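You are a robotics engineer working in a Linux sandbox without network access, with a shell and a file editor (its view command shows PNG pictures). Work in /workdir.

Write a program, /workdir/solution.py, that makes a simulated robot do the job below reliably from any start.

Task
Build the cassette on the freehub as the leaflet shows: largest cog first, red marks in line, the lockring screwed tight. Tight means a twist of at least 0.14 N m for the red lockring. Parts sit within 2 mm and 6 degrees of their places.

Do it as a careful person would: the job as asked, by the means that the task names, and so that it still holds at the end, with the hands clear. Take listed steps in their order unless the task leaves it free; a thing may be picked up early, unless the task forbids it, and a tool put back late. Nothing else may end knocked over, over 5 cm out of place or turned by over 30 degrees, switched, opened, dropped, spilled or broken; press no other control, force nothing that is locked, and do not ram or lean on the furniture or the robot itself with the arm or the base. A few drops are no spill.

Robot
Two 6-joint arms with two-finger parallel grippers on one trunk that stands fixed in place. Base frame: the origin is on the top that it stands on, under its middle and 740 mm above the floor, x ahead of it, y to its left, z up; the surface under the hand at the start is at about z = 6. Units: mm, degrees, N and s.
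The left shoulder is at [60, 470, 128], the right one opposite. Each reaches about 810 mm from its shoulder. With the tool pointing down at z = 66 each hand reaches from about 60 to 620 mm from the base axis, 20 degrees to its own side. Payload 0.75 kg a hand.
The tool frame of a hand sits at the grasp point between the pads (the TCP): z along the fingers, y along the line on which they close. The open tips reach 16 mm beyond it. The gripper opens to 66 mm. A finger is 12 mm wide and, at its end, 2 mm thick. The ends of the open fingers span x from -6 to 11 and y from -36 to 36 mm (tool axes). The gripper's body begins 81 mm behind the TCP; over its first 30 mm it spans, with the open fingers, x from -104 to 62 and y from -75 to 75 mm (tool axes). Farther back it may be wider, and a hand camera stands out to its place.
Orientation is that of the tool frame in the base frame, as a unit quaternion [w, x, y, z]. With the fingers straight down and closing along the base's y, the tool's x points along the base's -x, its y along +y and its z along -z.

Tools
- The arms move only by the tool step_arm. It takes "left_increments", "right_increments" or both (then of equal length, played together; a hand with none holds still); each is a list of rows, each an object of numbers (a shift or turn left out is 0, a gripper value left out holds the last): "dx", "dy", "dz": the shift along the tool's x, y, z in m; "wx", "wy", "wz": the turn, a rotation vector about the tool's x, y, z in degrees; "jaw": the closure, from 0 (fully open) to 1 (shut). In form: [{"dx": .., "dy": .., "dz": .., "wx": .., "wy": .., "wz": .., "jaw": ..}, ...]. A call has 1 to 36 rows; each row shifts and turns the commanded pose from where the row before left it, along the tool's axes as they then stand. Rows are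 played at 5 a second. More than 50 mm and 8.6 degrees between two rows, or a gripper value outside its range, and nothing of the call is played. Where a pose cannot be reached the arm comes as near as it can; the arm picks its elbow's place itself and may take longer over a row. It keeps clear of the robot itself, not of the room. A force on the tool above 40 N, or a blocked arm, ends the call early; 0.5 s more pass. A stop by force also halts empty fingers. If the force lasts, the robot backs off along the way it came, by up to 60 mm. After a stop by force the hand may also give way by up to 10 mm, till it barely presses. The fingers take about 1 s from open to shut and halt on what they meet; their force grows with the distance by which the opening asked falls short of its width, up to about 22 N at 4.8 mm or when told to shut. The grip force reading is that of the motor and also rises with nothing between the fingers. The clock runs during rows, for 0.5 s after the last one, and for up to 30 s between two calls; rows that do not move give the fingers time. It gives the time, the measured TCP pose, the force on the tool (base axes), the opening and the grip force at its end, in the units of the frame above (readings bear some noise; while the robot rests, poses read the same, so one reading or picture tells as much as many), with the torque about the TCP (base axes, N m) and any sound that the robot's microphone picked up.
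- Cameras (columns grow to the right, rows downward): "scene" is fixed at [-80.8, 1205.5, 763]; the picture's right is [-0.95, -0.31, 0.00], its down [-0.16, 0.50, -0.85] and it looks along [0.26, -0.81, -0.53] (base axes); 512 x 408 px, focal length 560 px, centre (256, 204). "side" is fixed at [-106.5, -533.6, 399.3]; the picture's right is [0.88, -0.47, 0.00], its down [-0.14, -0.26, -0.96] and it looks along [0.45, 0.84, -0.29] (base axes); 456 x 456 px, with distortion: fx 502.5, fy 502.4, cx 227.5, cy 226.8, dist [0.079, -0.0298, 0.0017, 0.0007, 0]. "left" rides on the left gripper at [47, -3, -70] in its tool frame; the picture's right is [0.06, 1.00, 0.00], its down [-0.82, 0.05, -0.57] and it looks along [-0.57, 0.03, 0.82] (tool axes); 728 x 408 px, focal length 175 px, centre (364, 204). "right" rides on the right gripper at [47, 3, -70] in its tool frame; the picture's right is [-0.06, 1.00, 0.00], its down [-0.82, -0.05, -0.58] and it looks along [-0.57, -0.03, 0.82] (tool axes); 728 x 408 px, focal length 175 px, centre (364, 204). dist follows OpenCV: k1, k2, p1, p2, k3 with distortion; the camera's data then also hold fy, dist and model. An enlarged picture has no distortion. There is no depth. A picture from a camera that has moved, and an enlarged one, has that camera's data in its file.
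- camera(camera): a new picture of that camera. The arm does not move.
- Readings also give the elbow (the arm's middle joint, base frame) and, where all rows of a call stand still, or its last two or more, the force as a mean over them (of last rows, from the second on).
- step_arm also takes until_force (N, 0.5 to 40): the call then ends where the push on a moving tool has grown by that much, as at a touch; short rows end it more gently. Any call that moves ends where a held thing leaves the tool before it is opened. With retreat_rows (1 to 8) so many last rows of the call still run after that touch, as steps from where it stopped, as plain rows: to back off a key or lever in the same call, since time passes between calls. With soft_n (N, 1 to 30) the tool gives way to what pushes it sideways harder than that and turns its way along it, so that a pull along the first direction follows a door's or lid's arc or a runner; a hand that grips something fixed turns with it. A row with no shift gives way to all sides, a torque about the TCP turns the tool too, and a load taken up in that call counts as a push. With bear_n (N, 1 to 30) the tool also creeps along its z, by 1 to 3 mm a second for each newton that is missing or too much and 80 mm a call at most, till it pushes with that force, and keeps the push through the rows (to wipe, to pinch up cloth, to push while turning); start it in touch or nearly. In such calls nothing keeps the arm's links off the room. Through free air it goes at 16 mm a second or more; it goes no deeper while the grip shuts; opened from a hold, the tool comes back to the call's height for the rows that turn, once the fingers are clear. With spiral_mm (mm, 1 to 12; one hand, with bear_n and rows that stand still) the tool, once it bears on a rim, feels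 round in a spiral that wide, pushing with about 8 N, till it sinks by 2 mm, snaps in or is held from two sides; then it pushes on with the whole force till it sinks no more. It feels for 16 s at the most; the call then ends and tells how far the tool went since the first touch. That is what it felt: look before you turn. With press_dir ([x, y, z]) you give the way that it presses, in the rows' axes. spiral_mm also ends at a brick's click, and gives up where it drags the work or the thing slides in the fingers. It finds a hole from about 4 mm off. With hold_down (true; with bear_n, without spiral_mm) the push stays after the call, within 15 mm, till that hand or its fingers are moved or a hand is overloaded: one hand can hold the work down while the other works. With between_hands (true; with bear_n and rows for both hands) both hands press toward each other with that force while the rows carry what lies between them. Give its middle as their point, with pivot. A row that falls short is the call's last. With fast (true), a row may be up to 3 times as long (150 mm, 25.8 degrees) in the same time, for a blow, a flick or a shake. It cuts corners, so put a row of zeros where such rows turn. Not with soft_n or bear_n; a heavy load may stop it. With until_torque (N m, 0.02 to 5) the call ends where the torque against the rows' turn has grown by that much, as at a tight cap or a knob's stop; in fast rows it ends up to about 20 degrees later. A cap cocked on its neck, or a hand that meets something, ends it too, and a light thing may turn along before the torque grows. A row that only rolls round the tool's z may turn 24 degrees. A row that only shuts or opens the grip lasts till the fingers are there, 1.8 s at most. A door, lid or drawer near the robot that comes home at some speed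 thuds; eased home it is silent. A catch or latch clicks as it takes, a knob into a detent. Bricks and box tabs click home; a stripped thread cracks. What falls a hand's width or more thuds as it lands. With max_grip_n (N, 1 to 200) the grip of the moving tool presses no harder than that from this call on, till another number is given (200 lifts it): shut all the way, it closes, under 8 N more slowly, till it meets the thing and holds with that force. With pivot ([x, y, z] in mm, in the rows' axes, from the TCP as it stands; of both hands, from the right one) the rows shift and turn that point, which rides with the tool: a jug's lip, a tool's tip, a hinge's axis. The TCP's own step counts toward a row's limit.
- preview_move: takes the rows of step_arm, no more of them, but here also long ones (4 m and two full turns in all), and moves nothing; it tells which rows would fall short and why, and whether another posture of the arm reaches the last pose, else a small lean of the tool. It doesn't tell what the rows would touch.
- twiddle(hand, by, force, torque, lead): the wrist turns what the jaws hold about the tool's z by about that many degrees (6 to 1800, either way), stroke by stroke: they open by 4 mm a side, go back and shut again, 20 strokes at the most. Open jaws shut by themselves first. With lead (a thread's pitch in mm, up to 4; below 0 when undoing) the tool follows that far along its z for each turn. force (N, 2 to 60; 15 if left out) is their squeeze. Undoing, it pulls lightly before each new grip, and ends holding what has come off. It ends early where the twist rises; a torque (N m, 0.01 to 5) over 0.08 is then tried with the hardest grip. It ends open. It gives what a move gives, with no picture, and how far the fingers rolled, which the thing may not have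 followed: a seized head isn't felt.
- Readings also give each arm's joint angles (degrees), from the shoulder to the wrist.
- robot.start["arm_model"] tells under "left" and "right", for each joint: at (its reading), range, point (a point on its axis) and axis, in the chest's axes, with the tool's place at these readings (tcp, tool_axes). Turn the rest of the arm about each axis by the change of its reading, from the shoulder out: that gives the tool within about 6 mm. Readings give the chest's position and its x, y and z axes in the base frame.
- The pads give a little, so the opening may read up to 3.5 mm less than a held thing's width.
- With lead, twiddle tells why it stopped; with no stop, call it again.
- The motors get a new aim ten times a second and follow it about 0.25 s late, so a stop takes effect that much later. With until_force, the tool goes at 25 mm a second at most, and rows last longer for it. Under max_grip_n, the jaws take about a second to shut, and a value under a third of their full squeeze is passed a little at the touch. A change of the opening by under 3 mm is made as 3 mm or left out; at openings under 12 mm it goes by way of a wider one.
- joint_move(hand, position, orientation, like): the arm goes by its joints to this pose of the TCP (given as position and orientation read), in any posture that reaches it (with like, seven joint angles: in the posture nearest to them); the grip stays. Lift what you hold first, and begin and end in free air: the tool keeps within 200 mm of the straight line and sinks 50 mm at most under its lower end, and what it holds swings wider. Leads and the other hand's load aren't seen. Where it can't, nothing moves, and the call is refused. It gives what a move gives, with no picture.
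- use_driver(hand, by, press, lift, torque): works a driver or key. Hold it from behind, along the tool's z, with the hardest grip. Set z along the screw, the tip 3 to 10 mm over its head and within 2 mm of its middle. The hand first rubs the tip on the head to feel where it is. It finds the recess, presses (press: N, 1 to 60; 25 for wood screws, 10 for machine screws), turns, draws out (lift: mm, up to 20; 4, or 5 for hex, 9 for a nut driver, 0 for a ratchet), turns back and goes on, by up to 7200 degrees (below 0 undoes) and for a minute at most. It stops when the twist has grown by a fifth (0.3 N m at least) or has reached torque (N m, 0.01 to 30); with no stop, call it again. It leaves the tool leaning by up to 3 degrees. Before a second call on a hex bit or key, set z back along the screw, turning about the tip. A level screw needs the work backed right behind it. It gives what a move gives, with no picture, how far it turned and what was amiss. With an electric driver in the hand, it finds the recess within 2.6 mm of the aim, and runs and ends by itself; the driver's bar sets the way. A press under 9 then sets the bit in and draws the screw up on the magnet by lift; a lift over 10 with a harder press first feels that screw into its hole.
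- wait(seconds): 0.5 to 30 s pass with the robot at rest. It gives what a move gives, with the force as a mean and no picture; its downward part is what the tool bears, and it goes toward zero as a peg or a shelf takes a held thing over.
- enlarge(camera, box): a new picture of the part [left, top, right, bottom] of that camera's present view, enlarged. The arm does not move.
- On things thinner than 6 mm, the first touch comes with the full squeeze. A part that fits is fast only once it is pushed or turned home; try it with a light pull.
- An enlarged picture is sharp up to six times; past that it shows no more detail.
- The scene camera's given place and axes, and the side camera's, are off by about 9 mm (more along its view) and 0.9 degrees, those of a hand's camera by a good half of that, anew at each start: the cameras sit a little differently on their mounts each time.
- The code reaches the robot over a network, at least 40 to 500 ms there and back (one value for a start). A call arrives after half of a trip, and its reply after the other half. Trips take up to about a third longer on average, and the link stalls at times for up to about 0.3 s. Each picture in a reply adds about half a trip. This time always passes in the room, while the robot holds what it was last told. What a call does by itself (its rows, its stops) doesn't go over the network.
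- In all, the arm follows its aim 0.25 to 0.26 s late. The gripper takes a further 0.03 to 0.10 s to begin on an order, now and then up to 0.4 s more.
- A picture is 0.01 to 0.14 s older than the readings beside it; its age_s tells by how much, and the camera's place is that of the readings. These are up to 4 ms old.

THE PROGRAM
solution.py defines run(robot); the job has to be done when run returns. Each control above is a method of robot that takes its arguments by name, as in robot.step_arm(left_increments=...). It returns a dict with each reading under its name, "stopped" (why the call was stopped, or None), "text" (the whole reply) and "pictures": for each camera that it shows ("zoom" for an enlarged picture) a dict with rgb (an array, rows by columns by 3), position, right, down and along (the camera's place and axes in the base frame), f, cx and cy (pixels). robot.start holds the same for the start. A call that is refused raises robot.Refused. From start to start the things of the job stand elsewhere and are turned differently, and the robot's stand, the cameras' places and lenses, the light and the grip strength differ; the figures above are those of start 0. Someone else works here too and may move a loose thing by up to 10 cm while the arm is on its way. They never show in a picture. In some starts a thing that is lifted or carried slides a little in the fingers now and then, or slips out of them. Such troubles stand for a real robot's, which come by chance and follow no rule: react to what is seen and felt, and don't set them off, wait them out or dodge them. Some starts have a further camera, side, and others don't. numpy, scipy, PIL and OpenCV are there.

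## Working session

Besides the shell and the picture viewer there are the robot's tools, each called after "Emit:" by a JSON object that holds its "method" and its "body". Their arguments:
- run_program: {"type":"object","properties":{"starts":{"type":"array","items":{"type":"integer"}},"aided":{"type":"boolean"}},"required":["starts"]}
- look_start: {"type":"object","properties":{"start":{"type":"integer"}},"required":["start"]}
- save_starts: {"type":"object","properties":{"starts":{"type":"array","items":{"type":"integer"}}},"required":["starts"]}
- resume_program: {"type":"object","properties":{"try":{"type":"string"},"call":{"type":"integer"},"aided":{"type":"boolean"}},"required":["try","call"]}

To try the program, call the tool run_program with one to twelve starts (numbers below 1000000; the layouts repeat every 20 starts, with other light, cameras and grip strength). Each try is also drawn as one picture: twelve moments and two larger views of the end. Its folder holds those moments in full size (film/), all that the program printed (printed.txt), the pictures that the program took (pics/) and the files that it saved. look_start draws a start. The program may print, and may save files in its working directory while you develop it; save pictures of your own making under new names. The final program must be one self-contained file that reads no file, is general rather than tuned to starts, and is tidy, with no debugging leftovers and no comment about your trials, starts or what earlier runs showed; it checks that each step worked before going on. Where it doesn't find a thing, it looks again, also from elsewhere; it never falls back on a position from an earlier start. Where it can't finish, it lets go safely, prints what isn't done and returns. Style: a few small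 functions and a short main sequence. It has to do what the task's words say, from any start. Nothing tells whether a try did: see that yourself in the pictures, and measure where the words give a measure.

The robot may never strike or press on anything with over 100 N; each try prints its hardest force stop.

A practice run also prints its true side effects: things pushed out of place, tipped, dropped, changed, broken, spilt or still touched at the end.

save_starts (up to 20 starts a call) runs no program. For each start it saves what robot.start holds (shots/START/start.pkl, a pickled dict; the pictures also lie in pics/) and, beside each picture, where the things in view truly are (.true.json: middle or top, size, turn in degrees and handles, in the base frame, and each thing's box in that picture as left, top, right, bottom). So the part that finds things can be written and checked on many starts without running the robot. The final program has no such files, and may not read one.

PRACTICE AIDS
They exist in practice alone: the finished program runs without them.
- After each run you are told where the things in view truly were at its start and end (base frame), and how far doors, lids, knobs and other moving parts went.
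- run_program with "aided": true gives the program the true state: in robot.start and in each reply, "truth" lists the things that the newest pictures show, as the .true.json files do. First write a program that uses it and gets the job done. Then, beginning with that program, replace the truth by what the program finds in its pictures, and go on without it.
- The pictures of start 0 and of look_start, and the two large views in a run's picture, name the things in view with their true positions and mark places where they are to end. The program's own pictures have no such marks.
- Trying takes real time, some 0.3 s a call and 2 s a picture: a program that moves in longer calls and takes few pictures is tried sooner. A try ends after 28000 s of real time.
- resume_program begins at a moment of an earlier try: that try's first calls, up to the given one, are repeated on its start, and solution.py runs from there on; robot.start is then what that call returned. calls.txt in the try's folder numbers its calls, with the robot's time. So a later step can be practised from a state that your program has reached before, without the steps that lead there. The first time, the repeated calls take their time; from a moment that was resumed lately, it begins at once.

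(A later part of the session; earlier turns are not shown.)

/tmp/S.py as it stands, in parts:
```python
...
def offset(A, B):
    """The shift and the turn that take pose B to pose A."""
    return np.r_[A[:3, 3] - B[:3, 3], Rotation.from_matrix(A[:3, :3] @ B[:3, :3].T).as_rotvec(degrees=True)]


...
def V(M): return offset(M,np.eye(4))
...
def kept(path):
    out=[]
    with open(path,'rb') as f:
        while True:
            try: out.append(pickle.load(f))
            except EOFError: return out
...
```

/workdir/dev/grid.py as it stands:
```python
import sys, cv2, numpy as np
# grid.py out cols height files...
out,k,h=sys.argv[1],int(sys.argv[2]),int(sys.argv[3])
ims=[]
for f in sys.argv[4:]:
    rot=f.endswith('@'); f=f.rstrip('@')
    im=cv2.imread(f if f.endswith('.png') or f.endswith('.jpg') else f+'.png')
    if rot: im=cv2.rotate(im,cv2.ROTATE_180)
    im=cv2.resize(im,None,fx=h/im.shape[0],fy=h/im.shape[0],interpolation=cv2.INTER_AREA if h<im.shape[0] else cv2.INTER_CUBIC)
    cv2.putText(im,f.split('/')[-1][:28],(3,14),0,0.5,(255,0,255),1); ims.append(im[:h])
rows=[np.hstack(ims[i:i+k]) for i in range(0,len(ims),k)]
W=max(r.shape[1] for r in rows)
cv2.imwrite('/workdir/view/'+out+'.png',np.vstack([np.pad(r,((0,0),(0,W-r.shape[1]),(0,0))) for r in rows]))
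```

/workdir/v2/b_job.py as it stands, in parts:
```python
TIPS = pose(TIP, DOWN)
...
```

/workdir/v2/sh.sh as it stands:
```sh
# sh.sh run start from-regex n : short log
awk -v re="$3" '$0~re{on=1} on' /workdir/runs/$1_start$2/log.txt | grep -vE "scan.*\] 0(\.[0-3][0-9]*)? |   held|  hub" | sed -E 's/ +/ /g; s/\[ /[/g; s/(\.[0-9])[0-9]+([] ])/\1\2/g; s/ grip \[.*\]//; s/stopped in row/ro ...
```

View /workdir/runs/052_start61/film.png

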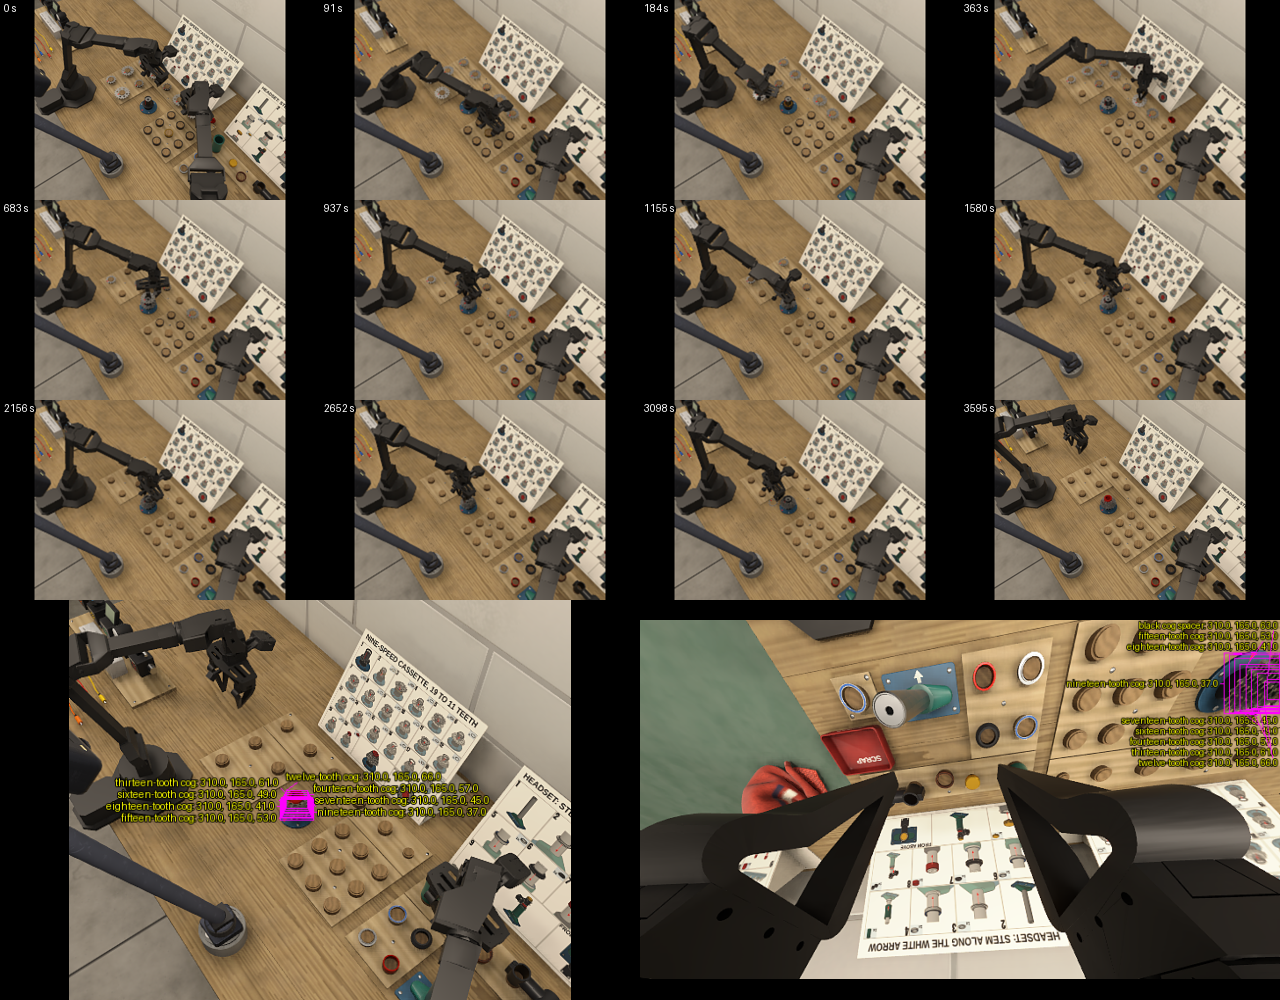

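```bash
cd /workdir/runs/052_start61 && python /workdir/dev/grid.py v 4 330 $(ls 127_* 130_* 131_* 132_* 137_* 142_* 191_* 235_* 238_* 242_* 245_* 277_*) && cd /workdir && sh v2/sh.sh 052 61 '.' 2000 | awk '/^11-tooth cog 0/{f=1} f' | head -60 | cut -c1-200
```

```text
11-tooth cog 0 1829.5 1068 
 found [454.0 202.7 22.6 -1.4 -1.3 -2.6] 0.9 #125
 near [453.6 203.2 22.8 -1.4 -1.1 -2.2] 0.7 
 near [453.3 203.5 22.6 -1.1 -1.1 -2.0] 0.6 #126
 down 6.8 [-0.1 -0.2 -1.0] [6.2 -3.4 2.7] 
 lifted [-0.9 0.0 6.0 -1.7 -2.0 -0.1] 0.6 46.2 #127
 STOP left row 8 (left hand): the held thing left the tool;  [385.3, 189.8, 112.9] 
 SEAT 11-tooth cog [0.0 -0.0 -0.4 0.1 0.2 -14.1] 0.2 #128
 HUNG [2.5 -0.5 -0.7 5.2 11.6 13.2] 0.2 #129
11-tooth cog 1 1866.9 1092 
 scan [353.0 226.8 3.2 -0.9 0.1 1.4] 0.9 #130
 found [354.0 227.0 2.4 -0.8 -0.7 3. ] 1.0 #131
 near [354.5 227.8 2.3 -0.6 -0.9 3.3] 0.6 
 near [354.5 227.7 2.3 -0.7 -0.8 3.5] 0.6 #132
 down 3.3 [-1.5 -0.4 -7.9] [-5.8 5. 0. ] 
 no grip 65.6 
11-tooth cog 2 1891.4 1106 
 found [354.4 227.1 2.4 -0.5 -0.7 3.0] 1.0 #133
 near [354.7 227.4 2.3 -0.6 -0.9 3.3] 0.6 
 near [354.6 227.7 2.2 -0.7 -0.7 3.4] 0.6 #134
 down 3.2 [-2.8 2.5 -3.1] [-8.2 5.1 0.1] 
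 no grip 0.0 
11-tooth cog 3 1922.5 1129 
 found [353.9 227.5 2.7 -0.7 -0.8 6.7] 0.9 #135
 near [354.4 227.5 2.3 -0.8 -0.7 7.1] 0.6 
 near [354.7 227.6 2.0 -0.8 -0.8 7.3] 0.6 #136
 down 3.3 [-2.8 1.4 -3.1] [-4.9 3.1 1.9] 
 lifted [1.8 0.0 0.8 0.4 0.0 -64.5] 0.7 46.2 #137
 RELEASE 11-tooth cog [-0.1 -0.0 -0.0 0.5 0.0 0.1] up 1.5 tool [-0.5 0.2 65.7] 2 
 SEAT 11-tooth cog [-0.0 -0.0 -0.2 -0.0 -0.0 5.9] 0.2 #140
 HUNG [-2.0 -2.1 1.2 6.6 -6.4 0.1 ] 0.7 #141
 press 7 [-1.8 -1.0 1.4] [4.2 -3.9 -4.7] 
 press 1.5 [-0.4 0.1 -0.0] [-4.5 5.9 0. ] 
 press 0 [0.2 1.8 -0.9] [-1.1 -3.3 7.3] 
 press -2.4 [-0.3 1.3 -3.1] [-3.1 -1.4 17.8] 
 SEAT 11-tooth cog [0.0 0.0 0.6 0.0 -0.2 1.2] 0.2 #142
 HUNG [-0.3 0.1 1.7 -0.4 -1.0 -0.5] 0.7 #143
 press 7 [-0.9 -1. 1.6] [3.2 -2.9 0.5] 
 press 1.5 [-0.9 -0.2 0.3 ] [-3.3 2.9 1.1] 
 press 0 [0.7 -0.6 -0.5] [-8.2 9. 0.1] 
 press -2.7 [-0.1 -0.0 -3.1] [-3.2 4. 16.9] 
 SEAT 11-tooth cog [0.0 0.0 0.3 -0.3 -0.0 0.5] 0.2 #144
 HUNG [-0.2 -0.1 1.9 0.4 -0.2 0.1 ] 0.7 #145
 press 7 [-0.5 0.3 -0.5] [2.2 -1.1 4.9] 
 press 1.5 [-0.0 0.6 -0.3] [0.2 -1.4 5. ] 
 press 0 [0.8 0.6 -0.5] [-1.3 -0.5 5.7] 
 press -3 [-0.0 0.8 -3.4] [-1.4 0.4 17.8] 
 SEAT 11-tooth cog [-0.0 -0.0 -0.1 0.1 0.0 0.5] 0.1 #146
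 HUNG [0.0 -0.2 1.7 0.8 0.5 0.4] 0.7 #147
 press 7 [-0.0 0.3 0.3] [8.2 -9.3 -1.3] 
 press 1.5 [-0.9 0.0 -0.9] [-0.2 -1.8 4.8] 
 press 0 [-0.9 0.3 -0.0] [-3.7 3.8 -1.1] 
 press -3 [-0.9 -0.0 -2.7] [-4.7 5.3 12.6] 
 SEAT 11-tooth cog [0.1 0.0 0.0 0.0 0.0 0.1] 0.1 #148
 HUNG [-0.0 -0.0 1.8 0.2 0.2 0.0] 0.7 #149
 press 7 [-0.4 0.3 0.6] [0.8 -0.1 1.6] 
 press 1.5 [-0.8 -0.9 0.8 ] [-7.7 6.9 0.6] 
 press 0 [0.2 0.1 -0.7 ] [-7.7 6.9 0.6] 
 press -3 [-0.5 0.2 -3.5] [-4.8 4.5 3.5] 
 SEAT 11-tooth cog [0.1 -0. 0.7 -0.1 -0.1 -0.2] 0.2 #150
```

View /workdir/view/v.png

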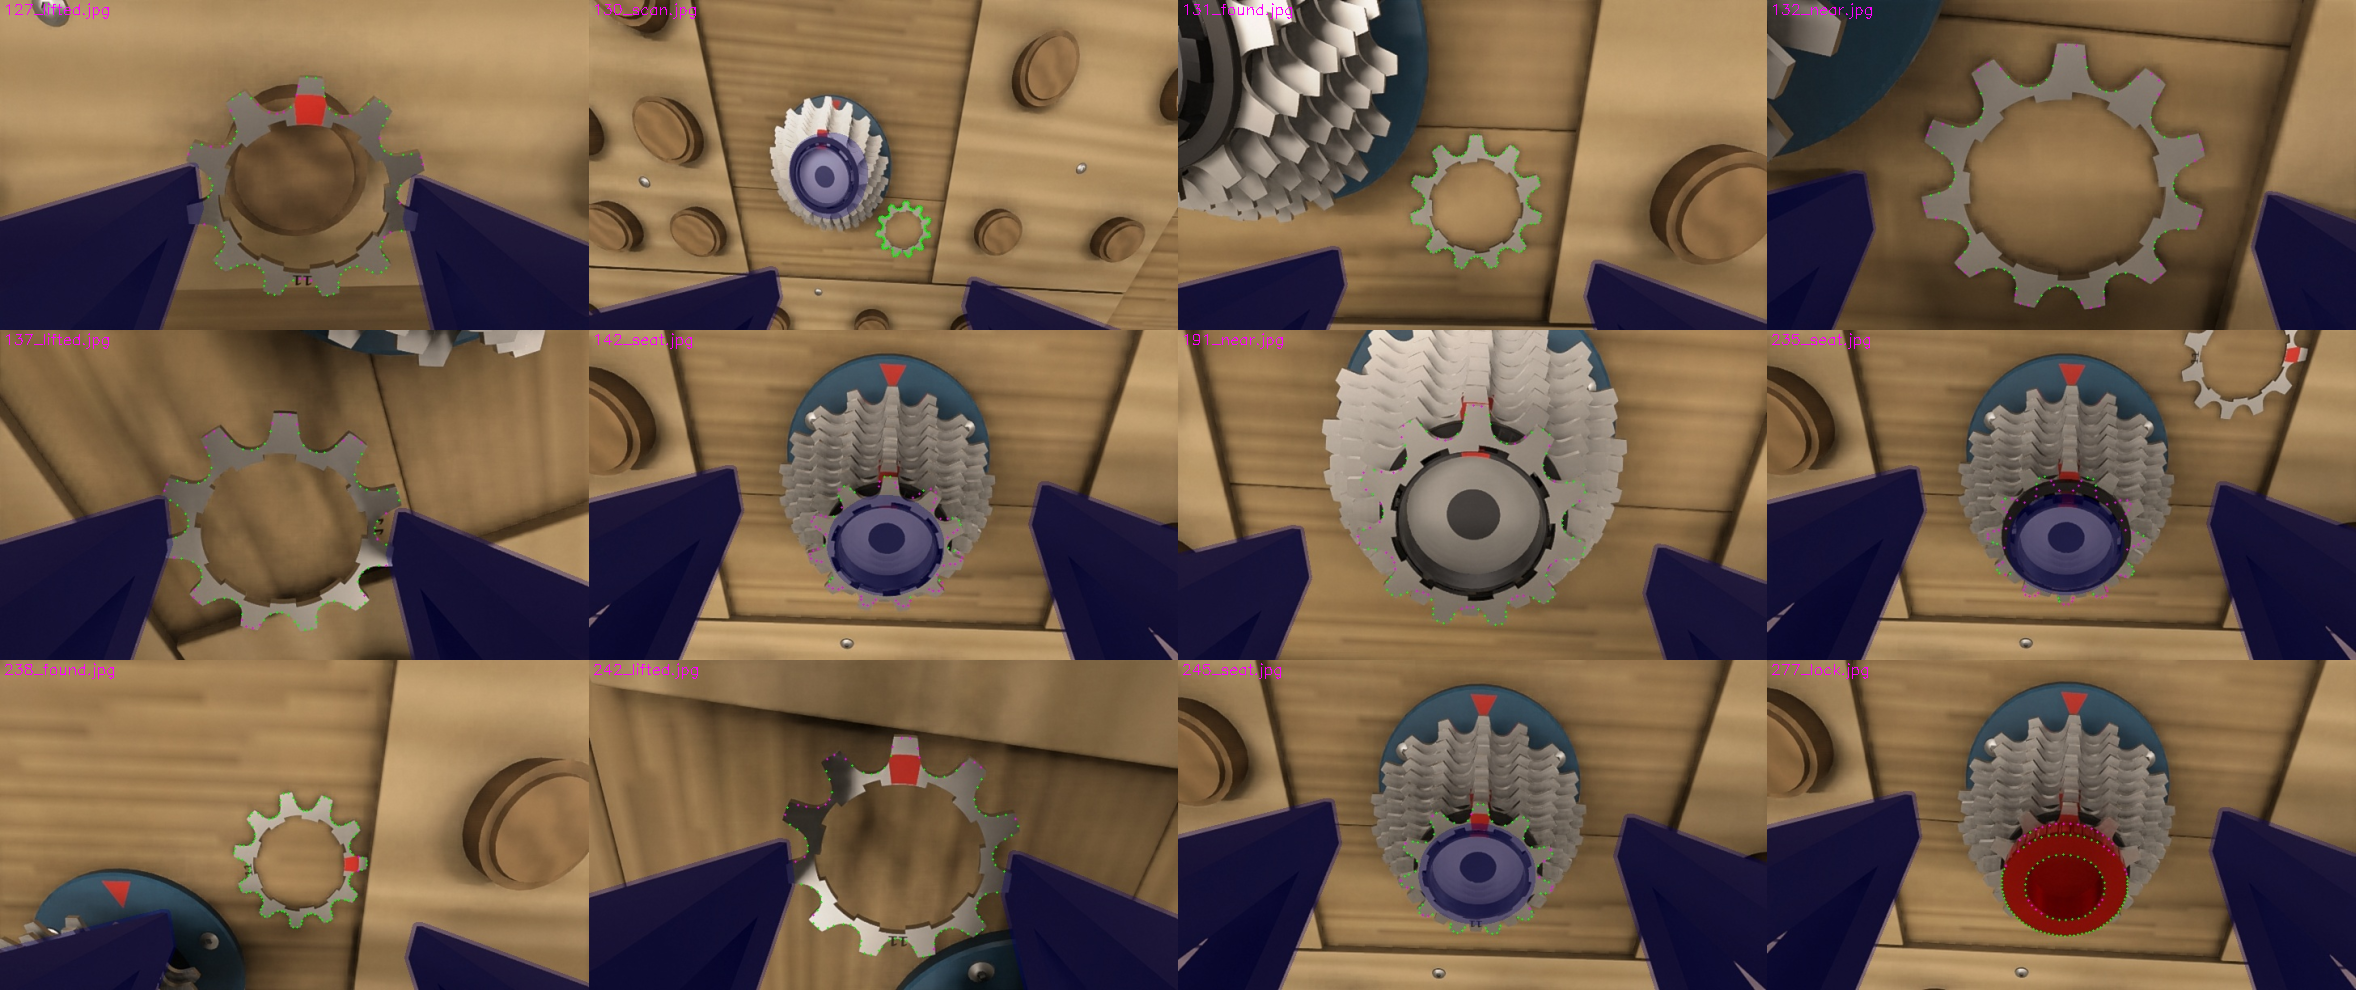

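```bash
cd /workdir && p(){ sh v2/sh.sh 052 $1 '.' 3000 | awk "/^$2 0/{f=1} f" | head -$3 | cut -c1-170; echo; }; p 69 '19-tooth cog' 36; p 61 '18-tooth cog' 30; p 60 '18-tooth cog' 16; p 65 '17-tooth cog' 11; p 66 '18-tooth cog' 12; p 69 lockring 34 | grep -v scan
```

```text
19-tooth cog 0 212.5 84 
 found [242.3 348.4 22.2 0.0 -1.4 -5.9] 1.0 #9
 under [-0.6 0.4 -0.6 -0.1 0.3 0.1] 
19-tooth cog 1 239.8 103 
 found [231.3 335.9 21.4 16.0 -12.1 -0.0] 0.9 #10
 near [223.4 338.8 17.7 16.9 -10.7 0.0] 0.9 
 near [223.8 338.7 17.4 16.8 -10.7 0.1] 0.9 #11
 down 6.0 [-3.5 1.4 -3.4] [-2.4 2.5 -3.7] 
 no grip 32.5 
19-tooth cog 2 266.0 116 
 found [231.4 336.1 21.1 16.1 -12.1 0.2] 0.9 #12
 near [224.7 339.1 16.9 16.7 -10.6 0.1] 0.9 
 near [225.3 339.3 16.9 16.8 -10.7 0.3] 0.9 #13
 down 6.0 [-0.9 2.4 -6.1] [-2.5 -4.3 -2.2] 
 no grip 32.2 
19-tooth cog 3 292.2 129 
 found [231.4 336.1 21.3 16.0 -12.1 0.1] 0.8 #14
 near [224.8 338.5 17.7 16.8 -10.7 0.0] 0.9 
 near [224.5 338.7 17.3 16.7 -10.8 0.3] 0.9 #15
 down 6.0 [-4.2 1.3 -5.1] [-0.2 -2.2 -3.8] 
 no grip 33.0 
19-tooth cog 4 320.6 143 
 found [231.9 336.0 21.2 16.0 -12.1 0.4 ] 0.9 #16
 near [225.6 338.1 17.3 16.7 -10.7 0.4] 1.0 
 near [225.7 338.1 17.5 16.7 -10.8 0.4] 0.9 #17
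 down 6.0 [-2.1 1.5 -6.1 ] [3. -3.5 -1.5] 
 no grip 0.0 
19-tooth cog 5 352.0 159 
 found [233.5 334.8 21.4 17.1 -10.5 -1.1] 0.8 #18
 near [226.7 337.7 16.8 17.6 -9.0 -1.0] 0.9 
 near [227.2 337.7 17.1 17.7 -9.1 -0.9 ] 0.9 #19
 down 6.0 [-2.4 2.9 -4.9] [-4.5 4.7 -2.6] 
 lifted [-1.2 -27.8 1.7 1.5 -1.1 -81.7] 0.9 22.7 #20
 RELEASE 19-tooth cog [-0.0 -0.2 0.6 0.0 0.0 0.4] up 1.5 tool [-1.7 0.7 83.6] 2 
 SEAT 19-tooth cog [0.0 -0.1 0.2 0.0 -0.1 -0.2] 0.9 #23
spacer 0 426.0 196 

18-tooth cog 0 339.0 180 
 found [454.2 100.3 23.8 -0.7 -0.4 -1.2] 1.0 #24
 under [-0.1 1.3 -2.6 0.3 0.0 0.0] 
18-tooth cog 1 382.5 217 
 found [439.3 84.3 22.7 14.5 -13.4 -1.8] 0.9 #25
 near [438.5 88. 18.5 15.4 -12.7 -0.6] 0.9 
 near [438.6 87.7 18.5 15.3 -12.7 -0.6] 0.9 #26
 down 6.0 [-1.8 -0.1 -5.2] [-10.5 13.2 -1.1] 
 no grip 30.3 
18-tooth cog 2 414.4 238 
 found [439.0 84.3 22.6 14.4 -13.2 -1.8 ] 0.9 #27
 near [438.5 87.9 18.4 15.4 -12.6 -0.7] 0.9 
 near [438.6 87.5 18.6 15.4 -12.7 -0.7 ] 0.9 #28
 down 6.0 [-3.0 0.0 -6.3] [-10.2 13. -1.5] 
 no grip 30.3 
18-tooth cog 3 449.7 262 
 found [439.1 84.1 23.0 14.3 -13.4 -1.8] 0.9 #29
 near [438.5 87.9 18.4 15.3 -12.8 -0.7] 0.9 
 near [438.2 87.7 18.4 15.3 -12.7 -0.7] 0.9 #30
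 down 6.0 [-1.4 2.3 -6.6] [-8.9 10.6 0.2] 
 no grip 30.3 
18-tooth cog 4 478.9 280 
 found [439.3 84.2 22.7 14.3 -13.3 -1.8] 0.9 #31
 near [439.2 89.6 19.5 15.4 -13. -0.9 ] 0.9 
 near [439.2 89.8 19.5 15.4 -12.7 -0.7 ] 0.8 #32
 down 6.0 [0.1 -0.0 -0.8 ] [6.6 -9.1 1. ] 
 lifted [0.9 26.8 5.7 0.3 -1.3 100.7] 0.7 20.7 #33
 RELEASE 18-tooth cog [0.1 -0.1 -0.8 -0.0 -0.0 0.0] up 5.1 tool [0.3 1.1 -98.6] 1 
 SEAT 18-tooth cog [-0.1 -0.0 -0.1 -0.0 -0.1 -0.8] 0.8 #36
spacer 0 537.3 313 

18-tooth cog 0 425.5 195 
 found [455.0 148.7 22.6 -0.3 -0.1 1.4] 0.9 #22
 under [-0.4 -0.2 -0.5 0.0 -0.1 -0.0] 
18-tooth cog 1 460.1 220 
 found [440.5 132.6 21.5 15.2 -12.5 1.8] 1.0 #23
 near [442.4 135.7 20.6 15.2 -13.1 2.7] 1.0 
 near [442.7 135.4 20.6 15.2 -13.2 2.9] 0.9 #24
 down 6.0 [-2.3 1.2 -4.4] [-9.3 8.9 -0.9] 
 no grip 30.0 
18-tooth cog 2 495.7 242 
 found [440.5 132.6 21.4 15.1 -12.5 1.8] 1.0 #25
 near [440.3 133.8 19.3 15.0 -13.2 2.7] 0.9 
 near [440.6 133.6 19.4 15.1 -13.0 2.8] 0.9 #26
 down 6.0 [-0.1 1.2 -1.0] [3.1 -3.8 4.2] 
 lifted [0.4 26.4 5.1 -0.1 3.1 -40.0] 0.8 21.0 #27
 RELEASE 18-tooth cog [0.0 0.0 -0.4 -0.1 0.0 0.1] up 4.7 tool [0.1 -3.0 42.8] 2 

17-tooth cog 0 624.0 296 
 found [347.2 465.6 20.3 -0.5 1.7 3.7] 1.0 #35
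 under [-0.8 0.8 -0.3 0.4 0.3 0.1] 
17-tooth cog 1 661.0 321 
 found [350.1 443.7 18.7 19.8 0.1 8.1] 1.0 #36
 near [356.3 445.2 21.0 19.8 -0.5 8.2] 0.7 
 near [356.0 445.1 21.0 19.8 -0.4 8.3] 0.7 #37
 down 6.0 [-0.3 0.0 -0.2] [2.2 0. 4.7] 
 lifted [0.5 25.3 -1.3 -3.7 13.8 81.6] 0.8 18.5 #38
 RELEASE 17-tooth cog [-0.2 -0.1 0.6 -0.2 0.1 0.2] up 1.5 tool [4.1 -13.3 -83.5] 2 
 SEAT 17-tooth cog [-0.0 0.1 -0.5 0.0 -0. -8.1 ] 0.1 #41

18-tooth cog 0 402.9 207 
 found [454.1 148.6 22.9 -0.6 -0.3 0.4] 1.0 #22
 under [0.2 -0.2 -0.5 -0.2 -0.0 0.0] 
18-tooth cog 1 437.9 238 
 found [438.4 131.5 21.5 14.3 -12.7 -0.1] 1.0 #23
 near [437.0 134.7 16.9 15.2 -12.4 0.5] 0.9 
 near [437.2 135.0 16.7 15.2 -12.3 0.7] 0.9 #24
 down 6.0 [0.8 0.3 -0.4] [6.1 -6.7 2.4] 
 STOP left row 5 (left hand): the held thing left the tool;  [453.4, 118.5, 51.0] 
 no grip 0.0 
18-tooth cog 2 470.4 258 
 found [437.4 139.8 21.5 8.5 -17.8 -0.1] 1.0 #25

lockring 0 2163.2 1167 
 found [418.4 -64.1 18.6 0.2 -0.5 -0. ] 0.9 #138
 near [416.1 -63.1 18.2 -0.4 -0.7 0.0] 0.8 
 near [417.8 -64.0 17.6 0.0 -0.5 -0. ] 0.9 #139
 down 7.6 [-0.1 0.9 -4.0] [-11.2 18.5 0.9] 
 no grip 59.1 
lockring 1 2219.6 1195 
 found [418.4 -64.8 17.9 -0.1 -0.5 -0. ] 0.8 #140
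 near [418.4 -63.8 21.6 -1.0 -0.8 -0.0] 0.8 
 near [418.8 -63.5 21.9 -0.9 -0.8 -0.0] 0.8 #141
 down 7.6 [-3.1 0.9 -6.8] [-12.4 16.7 1.2] 
 no grip 58.8 
lockring 2 2243.6 1210 
 found [418.4 -64.7 17.8 -0.0 -0.5 -0. ] 0.8 #142
 near [415.8 -62.0 14.3 0.6 0.1 0. ] 0.9 
 near [416.2 -62.2 14.7 0.6 0.1 -0. ] 0.9 #143
 down 7.5 [-0.1 -0.5 0.2] [-10.7 17.3 5.6] 
 lifted [2.4 0.1 7.8 5.6 33.2 19.1] 0.9 37.8 #144
 RELEASE lockring [0.5 0.0 0.8 0.4 0.4 0.1] up -2 tool [2.2 -30.4 2.8] 7 
 LOCK [1.0 0.4 6.5 0.1 -0. -0.0] 0.9 #147
 stroke [306.0 210.2 79.2 0.3 -0.1 1.6] 0.9 37.8 False 275 [0.0 0.0 0.0 0.0 0.1 0.0 0.0] 23.3 [] #14
 stroke [305.9 210.3 78.7 0.4 -0.0 1.6] 0.9 37.2 False 275 [0.0 0.1 0.1 0.0 0.0 0.0 0.1 ] 21.4 [] #1
 stroke [306.1 210.2 78.2 0.2 -0.2 1.6] 0.9 38.1 False 276 [-0.0 0.0 -0.0 -0.0 0.0 0.0 0.0] 23.1 [] 
 stroke [305.9 210.3 77.3 0.0 -0.2 1.6] 0.9 37.8 True 274 [0.1 0.0 0.0 0.1 0.1 0.0 0.2] 21.9 [] #151
 STOP left row 3 (left hand): the torque grew by the amount asked;  [306.3, 211.0, 90.8] 
 stroke [306.1 210.1 76.8 -0.1 -0.3 1.6] 0.9 37.2 True 3 [0.0 0.0 0.1 0.1 0.0 0.2 -0.0] 23.5 ['row 3
 LOCK [1.4 0.3 4.0 -0.0 -0.1 0. ] 0.9 #153
DONE 2807.2 1471 
```

```bash
cd /workdir && cat v2/a_base.py v2/b_job.py v2/dbg.py > /tmp/S.py && cd /tmp && python - <<'EOF'
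import S, numpy as np
from S import *
for run,t0,t1 in (('052_start69',250,266),('052_start61',400,415),('052_start69',2205,2220)):
    tr=kept(f'/workdir/runs/{run}/trace.pkl')
    for side,t,aim,read,j,f,gap,J,c in tr:
        if t0<t<t1: print(round(t,1),c,V(read@TIPS),'lead',offset(aim,read)[:3],f,gap)
    print()
EOF
cd /workdir/runs && python /workdir/dev/grid.py v 3 400 052_start69/011_* 052_start69/015_* 052_start69/020_* 052_start61/026_* 052_start61/032_* 052_start69/139_*; grep -E 'near.*grip' 052_start69/log.txt | sed -n 3,12p | cut -c1-140
```

```text
250.3 settle [245.87 306.83  32.63   9.66 -14.55  30.15] lead [-3.52  2.61 -4.43] [ 0.  -1.9  5. ] 33.0
251.5 settle [244.88 307.17  31.43   9.54 -14.19  30.01] lead [-4.65  2.08 -2.09] [ 2.6 -6.4  1. ] 33.0
252.6 settle [241.85 309.83  29.54   9.77 -13.84  29.66] lead [-3.76  0.08 -0.65] [ 6.2 -8.8 -1.9] 33.0
253.8 settle [242.59 307.81  32.13   9.77 -13.96  30.24] lead [-1.28 -3.33  0.53] [-0.6  3.5 -6. ] 33.0
259.3 settle [237.43 312.72  21.36  10.48 -12.92  30.5 ] lead [-3.46  0.46 -4.47] [ 0.8 -1.   5. ] 33.0
260.4 settle [236.93 312.9   19.57  10.82 -12.68  30.36] lead [-3.79 -0.36 -3.4 ] [0.1 1.8 4.9] 33.0
262.0 settle [241.33 313.76  11.46  10.47 -13.26  30.13] lead [-2.25  3.76 -6.18] [-4.  -4.7 20.6] 34.2
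263.1 settle [242.39 314.62  10.86  10.59 -13.49  30.01] lead [-1.  -0.8  0.6] [-2.4  2.5 -3.7] 32.5
264.3 push [241.7  318.03  28.1   11.63 -13.49  29.77] lead [-0.4 -3.9  3.4] [-0.8 -1.3 -8.9] 33.0

400.3 settle [417.5  102.17  31.36   8.53 -13.87  48.83] lead [-2.02  2.36 -7.79] [ 0.8 -0.6  5. ] 30.3
401.4 settle [416.45 103.32  26.06   8.78 -13.76  48.98] lead [-2.92  1.25 -6.78] [-1.3 -0.6  3.1] 30.3
402.6 settle [419.95 106.22  17.26   8.77 -13.75  49.08] lead [-1.09  2.14 -7.09] [-0.3 -0.9  5.8] 30.3
403.6 settle [420.27 106.19  17.16   8.78 -14.23  48.75] lead [ -2.62   1.84 -10.01] [-2.9  2.8  7.5] 29.2
404.6 settle [420.17 106.19  17.06   8.78 -14.23  48.75] lead [ -3.78   1.8  -12.93] [-6.8  7.2 10.4] 29.2
405.7 settle [420.28 106.08  16.96   8.78 -14.24  49.11] lead [ -4.94   1.91 -15.71] [-0.7  0.9 13.6] 29.2
406.7 settle [420.38 105.8   16.96   8.54 -14.12  49.12] lead [ -6.13   2.23 -18.52] [ 2.8 -4.7 17.1] 28.9
407.8 settle [420.16 106.14  17.06   8.66 -14.11  48.86] lead [ -7.13   3.01 -21.36] [-8.5 10.  14.7] 29.2
408.8 settle [420.09 106.09  17.06   8.89 -13.99  48.86] lead [ -8.36   3.93 -24.17] [-9.2 10.9 17.9] 29.2
409.8 settle [420.09 106.09  17.06   8.89 -13.99  48.86] lead [ -9.38   3.63 -26.73] [-1.7  2.4 21.3] 29.2
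410.8 settle [420.2  106.28  18.16   8.89 -13.99  48.97] lead [-0.1 -0.2 -1.1] [-10.5  13.2  -1.1] 30.3
411.8 push [419.44 108.2   27.28  10.2  -13.64  48.74] lead [ 0.4 -1.8  9.8] [ 4.5 -5.  -4.4] 30.3
412.8 push [419.56 108.44  35.39  10.32 -13.76  48.89] lead [ 0.3 -2.  12.6] [ 1.  -1.4 -7.7] 30.3
414.4 jaws [419.75 108.24  37.49  10.31 -13.75  48.84] lead [ 0.1 -1.8 10.5] [ 0.4 -0.3 -6.7] 66.0

2205.8 settle [417.7  -65.48  14.68 -13.7  -26.93 -37.79] lead [ 2.33 -0.77 -1.83] [-13.7  21.2   5.1] 59.4
2206.9 settle [417.68 -65.73  14.47 -13.57 -26.79 -37.76] lead [ 1.73  0.49 -5.26] [-13.8  20.4   7.6] 59.6
2208.0 settle [417.49 -65.7   14.36 -13.47 -26.82 -38.17] lead [  0.82   2.54 -10.84] [-13.4  17.3  11.3] 59.6
2209.1 settle [417.42 -65.67  14.35 -13.46 -26.56 -38.25] lead [  0.57   3.57 -14.1 ] [-14.6  20.6  12.6] 59.6
2210.2 settle [417.56 -65.69  14.25 -13.46 -26.68 -38.14] lead [  0.45   5.85 -17.7 ] [-9.2  9.5 15.7] 59.4
2211.4 settle [417.5  -65.66  14.15 -13.34 -26.79 -38.24] lead [ -0.06   7.48 -21.14] [-4.5  1.9 17.9] 59.6
2212.5 settle [417.47 -65.65  14.15 -13.35 -26.7  -38.4 ] lead [ -0.48   8.9  -24.38] [-7.7  6.  19.6] 59.6
2213.6 settle [417.45 -65.58  14.15 -13.46 -26.69 -38.5 ] lead [ -0.18   9.25 -25.66] [-3.1 -1.6 20.3] 59.6
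2214.7 settle [417.56 -65.93  14.18 -12.75 -26.08 -38.47] lead [-0.2  0.6 -0.1] [-11.2  18.5   0.9] 59.1
2215.8 push [416.83 -62.84  17.79 -11.68 -25.25 -38.94] lead [ 0.4 -2.1 16.2] [-2.6  3.2 -5.8] 59.4
2216.9 push [416.51 -61.82  27.97 -11.33 -25.02 -39.07] lead [ 0.7 -3.  22.3] [ 0.7 -1.4 -7.5] 59.4
2218.1 push [417.19 -62.65  34.47 -11.45 -25.02 -39.07] lead [ 0.  -2.2 21.9] [ 0.3 -1.6 -8.3] 59.4
2219.6 jaws [417.13 -62.76  35.38 -11.45 -25.13 -39.06] lead [ 0.1 -2.1 21. ] [ 4.5 -8.4 -6.6] 66.1

  near [223.42 338.88  17.76  16.93 -10.72   0.04] 0.99 grip [ 13.84 -23.98  -0.    -0.     0.    30.  ] 
  near [223.87 338.73  17.49  16.83 -10.78   0.12] 0.95 grip [ 13.84 -23.98  -0.    -0.     0.    30.  ] #11
  near [224.73 339.14  16.92  16.73 -10.65   0.12] 0.96 grip [-23.98  13.84  -0.     0.    -0.    60.  ] 
  near [225.3  339.38  16.93  16.8  -10.73   0.35] 0.92 grip [-23.98  13.84  -0.     0.    -0.    60.  ] #13
  near [224.85 338.55  17.7   16.89 -10.7    0.07] 0.99 grip [ 17.8  -21.21   0.     0.    -0.    40.  ] 
  near [224.54 338.71  17.35  16.79 -10.84   0.34] 0.93 grip [ 17.8  -21.21   0.     0.    -0.    40.  ] #15
  near [225.67 338.15  17.3   16.73 -10.73   0.43] 1.0 grip [ 21.21 -17.8    0.    -0.     0.    50.  ] 
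  near [225.74 338.12  17.5   16.76 -10.89   0.48] 0.94 grip [ 21.21 -17.8    0.    -0.     0.    50.  ] #17
  near [226.72 337.79  16.86  17.64  -9.06  -1.09] 0.97 grip [-27.27   4.81   0.    -0.     0.    80.  ] 
  near [227.23 337.76  17.17  17.72  -9.1   -0.9 ] 0.95 grip [-27.27   4.81   0.    -0.     0.    80.  ] #19
```

View /workdir/view/v.png

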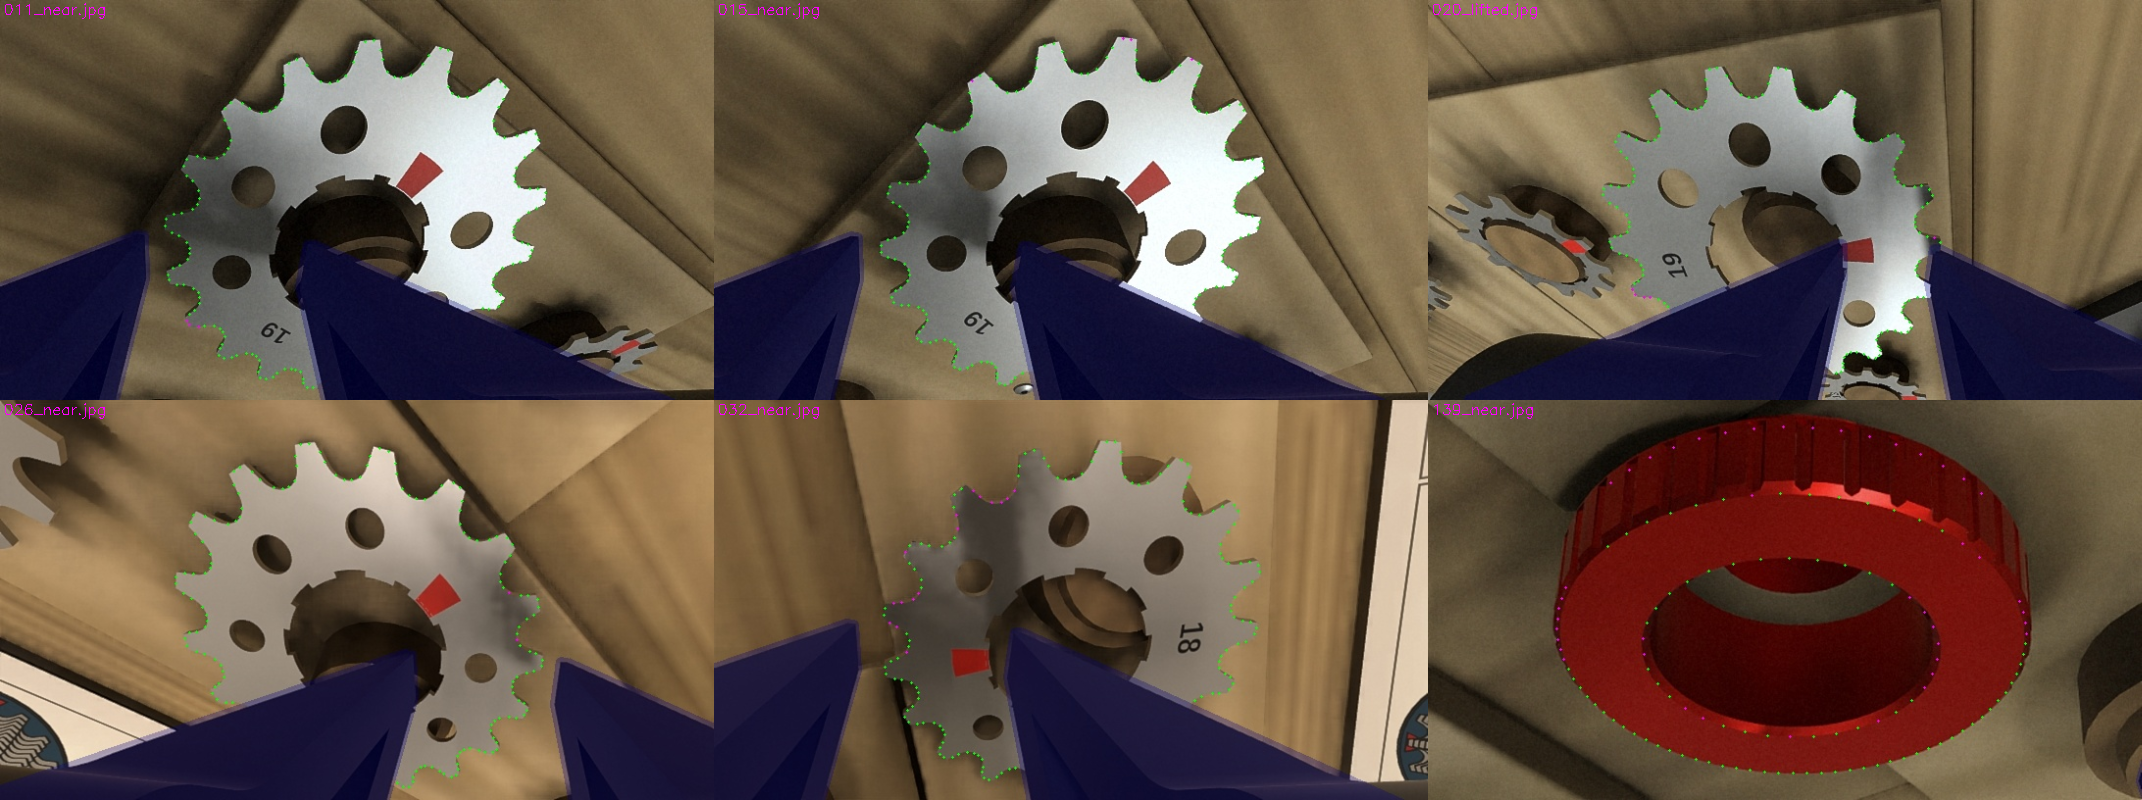

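```bash
cd /workdir && cat > v2/shove.py <<'EOF'
import sys,re,glob,numpy as np
def nums(l): return np.array([float(x) for x in re.findall(r'-?\d+\.\d*',l[l.index('['):l.index(']')])])
rows={}
for r in sys.argv[1:]:
  for d in sorted(glob.glob(f'/workdir/runs/{r}_start*')):
    L=[l.strip() for l in open(d+'/log.txt')]
    for i,l in enumerate(L):
        m=re.match(r'(1[6-9])-tooth cog 0 ',l)
        if not m: continue
        S=L[i+1:i+16]; f=[nums(s) for s in S if s.startswith('found')][:2]; dn=[nums(s) for s in S if s.startswith('down')][:1]; nr=[s for s in S if s.startswith('near')][:1]
        if len(f)<2 or not dn: continue
        g=nums(nr[0][nr[0].index('grip'):]); up=np.degrees(np.arctan2(f[1][3],-f[1][4])); ga=np.degrees(np.arctan2(g[1],g[0]))+f[1][5]
        rows.setdefault(m.group(1),[]).append(f"{np.hypot(*(f[0]-f[1])[:2]):.0f}/t{np.hypot(*f[1][3:5]):.0f}/a{abs((ga-up+180)%360-180):.0f}/{dn[0][2]:.0f}")
for k,v in rows.items(): print(k,' '.join(v))
EOF
python v2/shove.py 047 051; echo; python v2/shove.py 052
```

```text
19 24/t18/a117/-1 21/t19/a123/-1 21/t19/a122/-0 16/t20/a116/-0 22/t19/a122/-0 23/t19/a113/-0 23/t18/a119/0 22/t19/a120/1 22/t19/a119/0 18/t20/a118/0 23/t19/a116/-0 18/t20/a119/0 20/t20/a116/0 21/t19/a117/-1 22/t19/a115/0 20/t19/a115/-0 22/t19/a114/0 19/t19/a114/0 20/t19/a116/0
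18 23/t19/a105/-1 23/t20/a91/-2 22/t20/a109/0 20/t21/a96/-0 24/t19/a111/1 21/t20/a107/-1 23/t19/a107/-1 21/t21/a100/0 23/t20/a107/-0 23/t20/a108/-0 23/t20/a118/-1 18/t20/a111/-2 21/t20/a103/-1 23/t19/a102/0 22/t20/a108/-0 18/t20/a118/1 21/t20/a113/-1 21/t20/a109/0 22/t20/a98/-1 22/t20/a102/-1
17 26/t18/a100/-0 22/t18/a108/0 26/t20/a106/-0 22/t21/a109/0 26/t19/a99/0 25/t19/a101/-0 27/t18/a97/-0 23/t22/a110/0 26/t21/a110/-0 23/t20/a105/0 24/t20/a102/-0 25/t21/a111/-0 24/t21/a102/-2 25/t19/a100/0 25/t20/a112/1 21/t22/a112/-1 25/t20/a98/0 24/t19/a100/0 22/t22/a117/-0 19/t21/a120/-0
16 26/t20/a107/-0 23/t21/a109/-0 25/t21/a118/-1 23/t22/a112/0 25/t20/a104/-1 23/t21/a109/-1 27/t20/a119/0 18/t23/a120/-1 25/t21/a118/0 21/t22/a107/0 24/t21/a109/-1 23/t21/a115/-0 26/t22/a107/-0 25/t20/a107/0 23/t20/a114/-1 23/t22/a105/-0 24/t20/a104/-0 23/t20/a106/0 24/t22/a113/0 20/t21/a111/0

19 22/t18/a108/-0 19/t20/a106/-0 23/t19/a111/1 21/t20/a114/0 23/t19/a108/-1 23/t18/a114/-0 24/t18/a110/1 18/t20/a110/0 25/t19/a110/-0 17/t20/a113/-3
18 22/t20/a91/-4 22/t20/a91/-5 23/t20/a104/-1 23/t20/a88/0 22/t20/a104/-1 24/t19/a94/-0 23/t19/a99/-0 21/t21/a103/1 21/t20/a100/1 18/t20/a104/-1
17 23/t19/a92/0 21/t19/a101/-1 26/t20/a100/0 22/t21/a96/0 26/t19/a94/0 22/t20/a108/-0 23/t18/a99/-1 22/t22/a103/-0 24/t22/a110/1 24/t21/a103/-0
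16 25/t20/a102/-0 21/t20/a104/-0 23/t21/a104/0 23/t22/a105/-0 25/t21/a109/0 24/t21/a99/0 22/t20/a100/0 22/t22/a100/-1 24/t21/a106/0 23/t21/a101/-0
```

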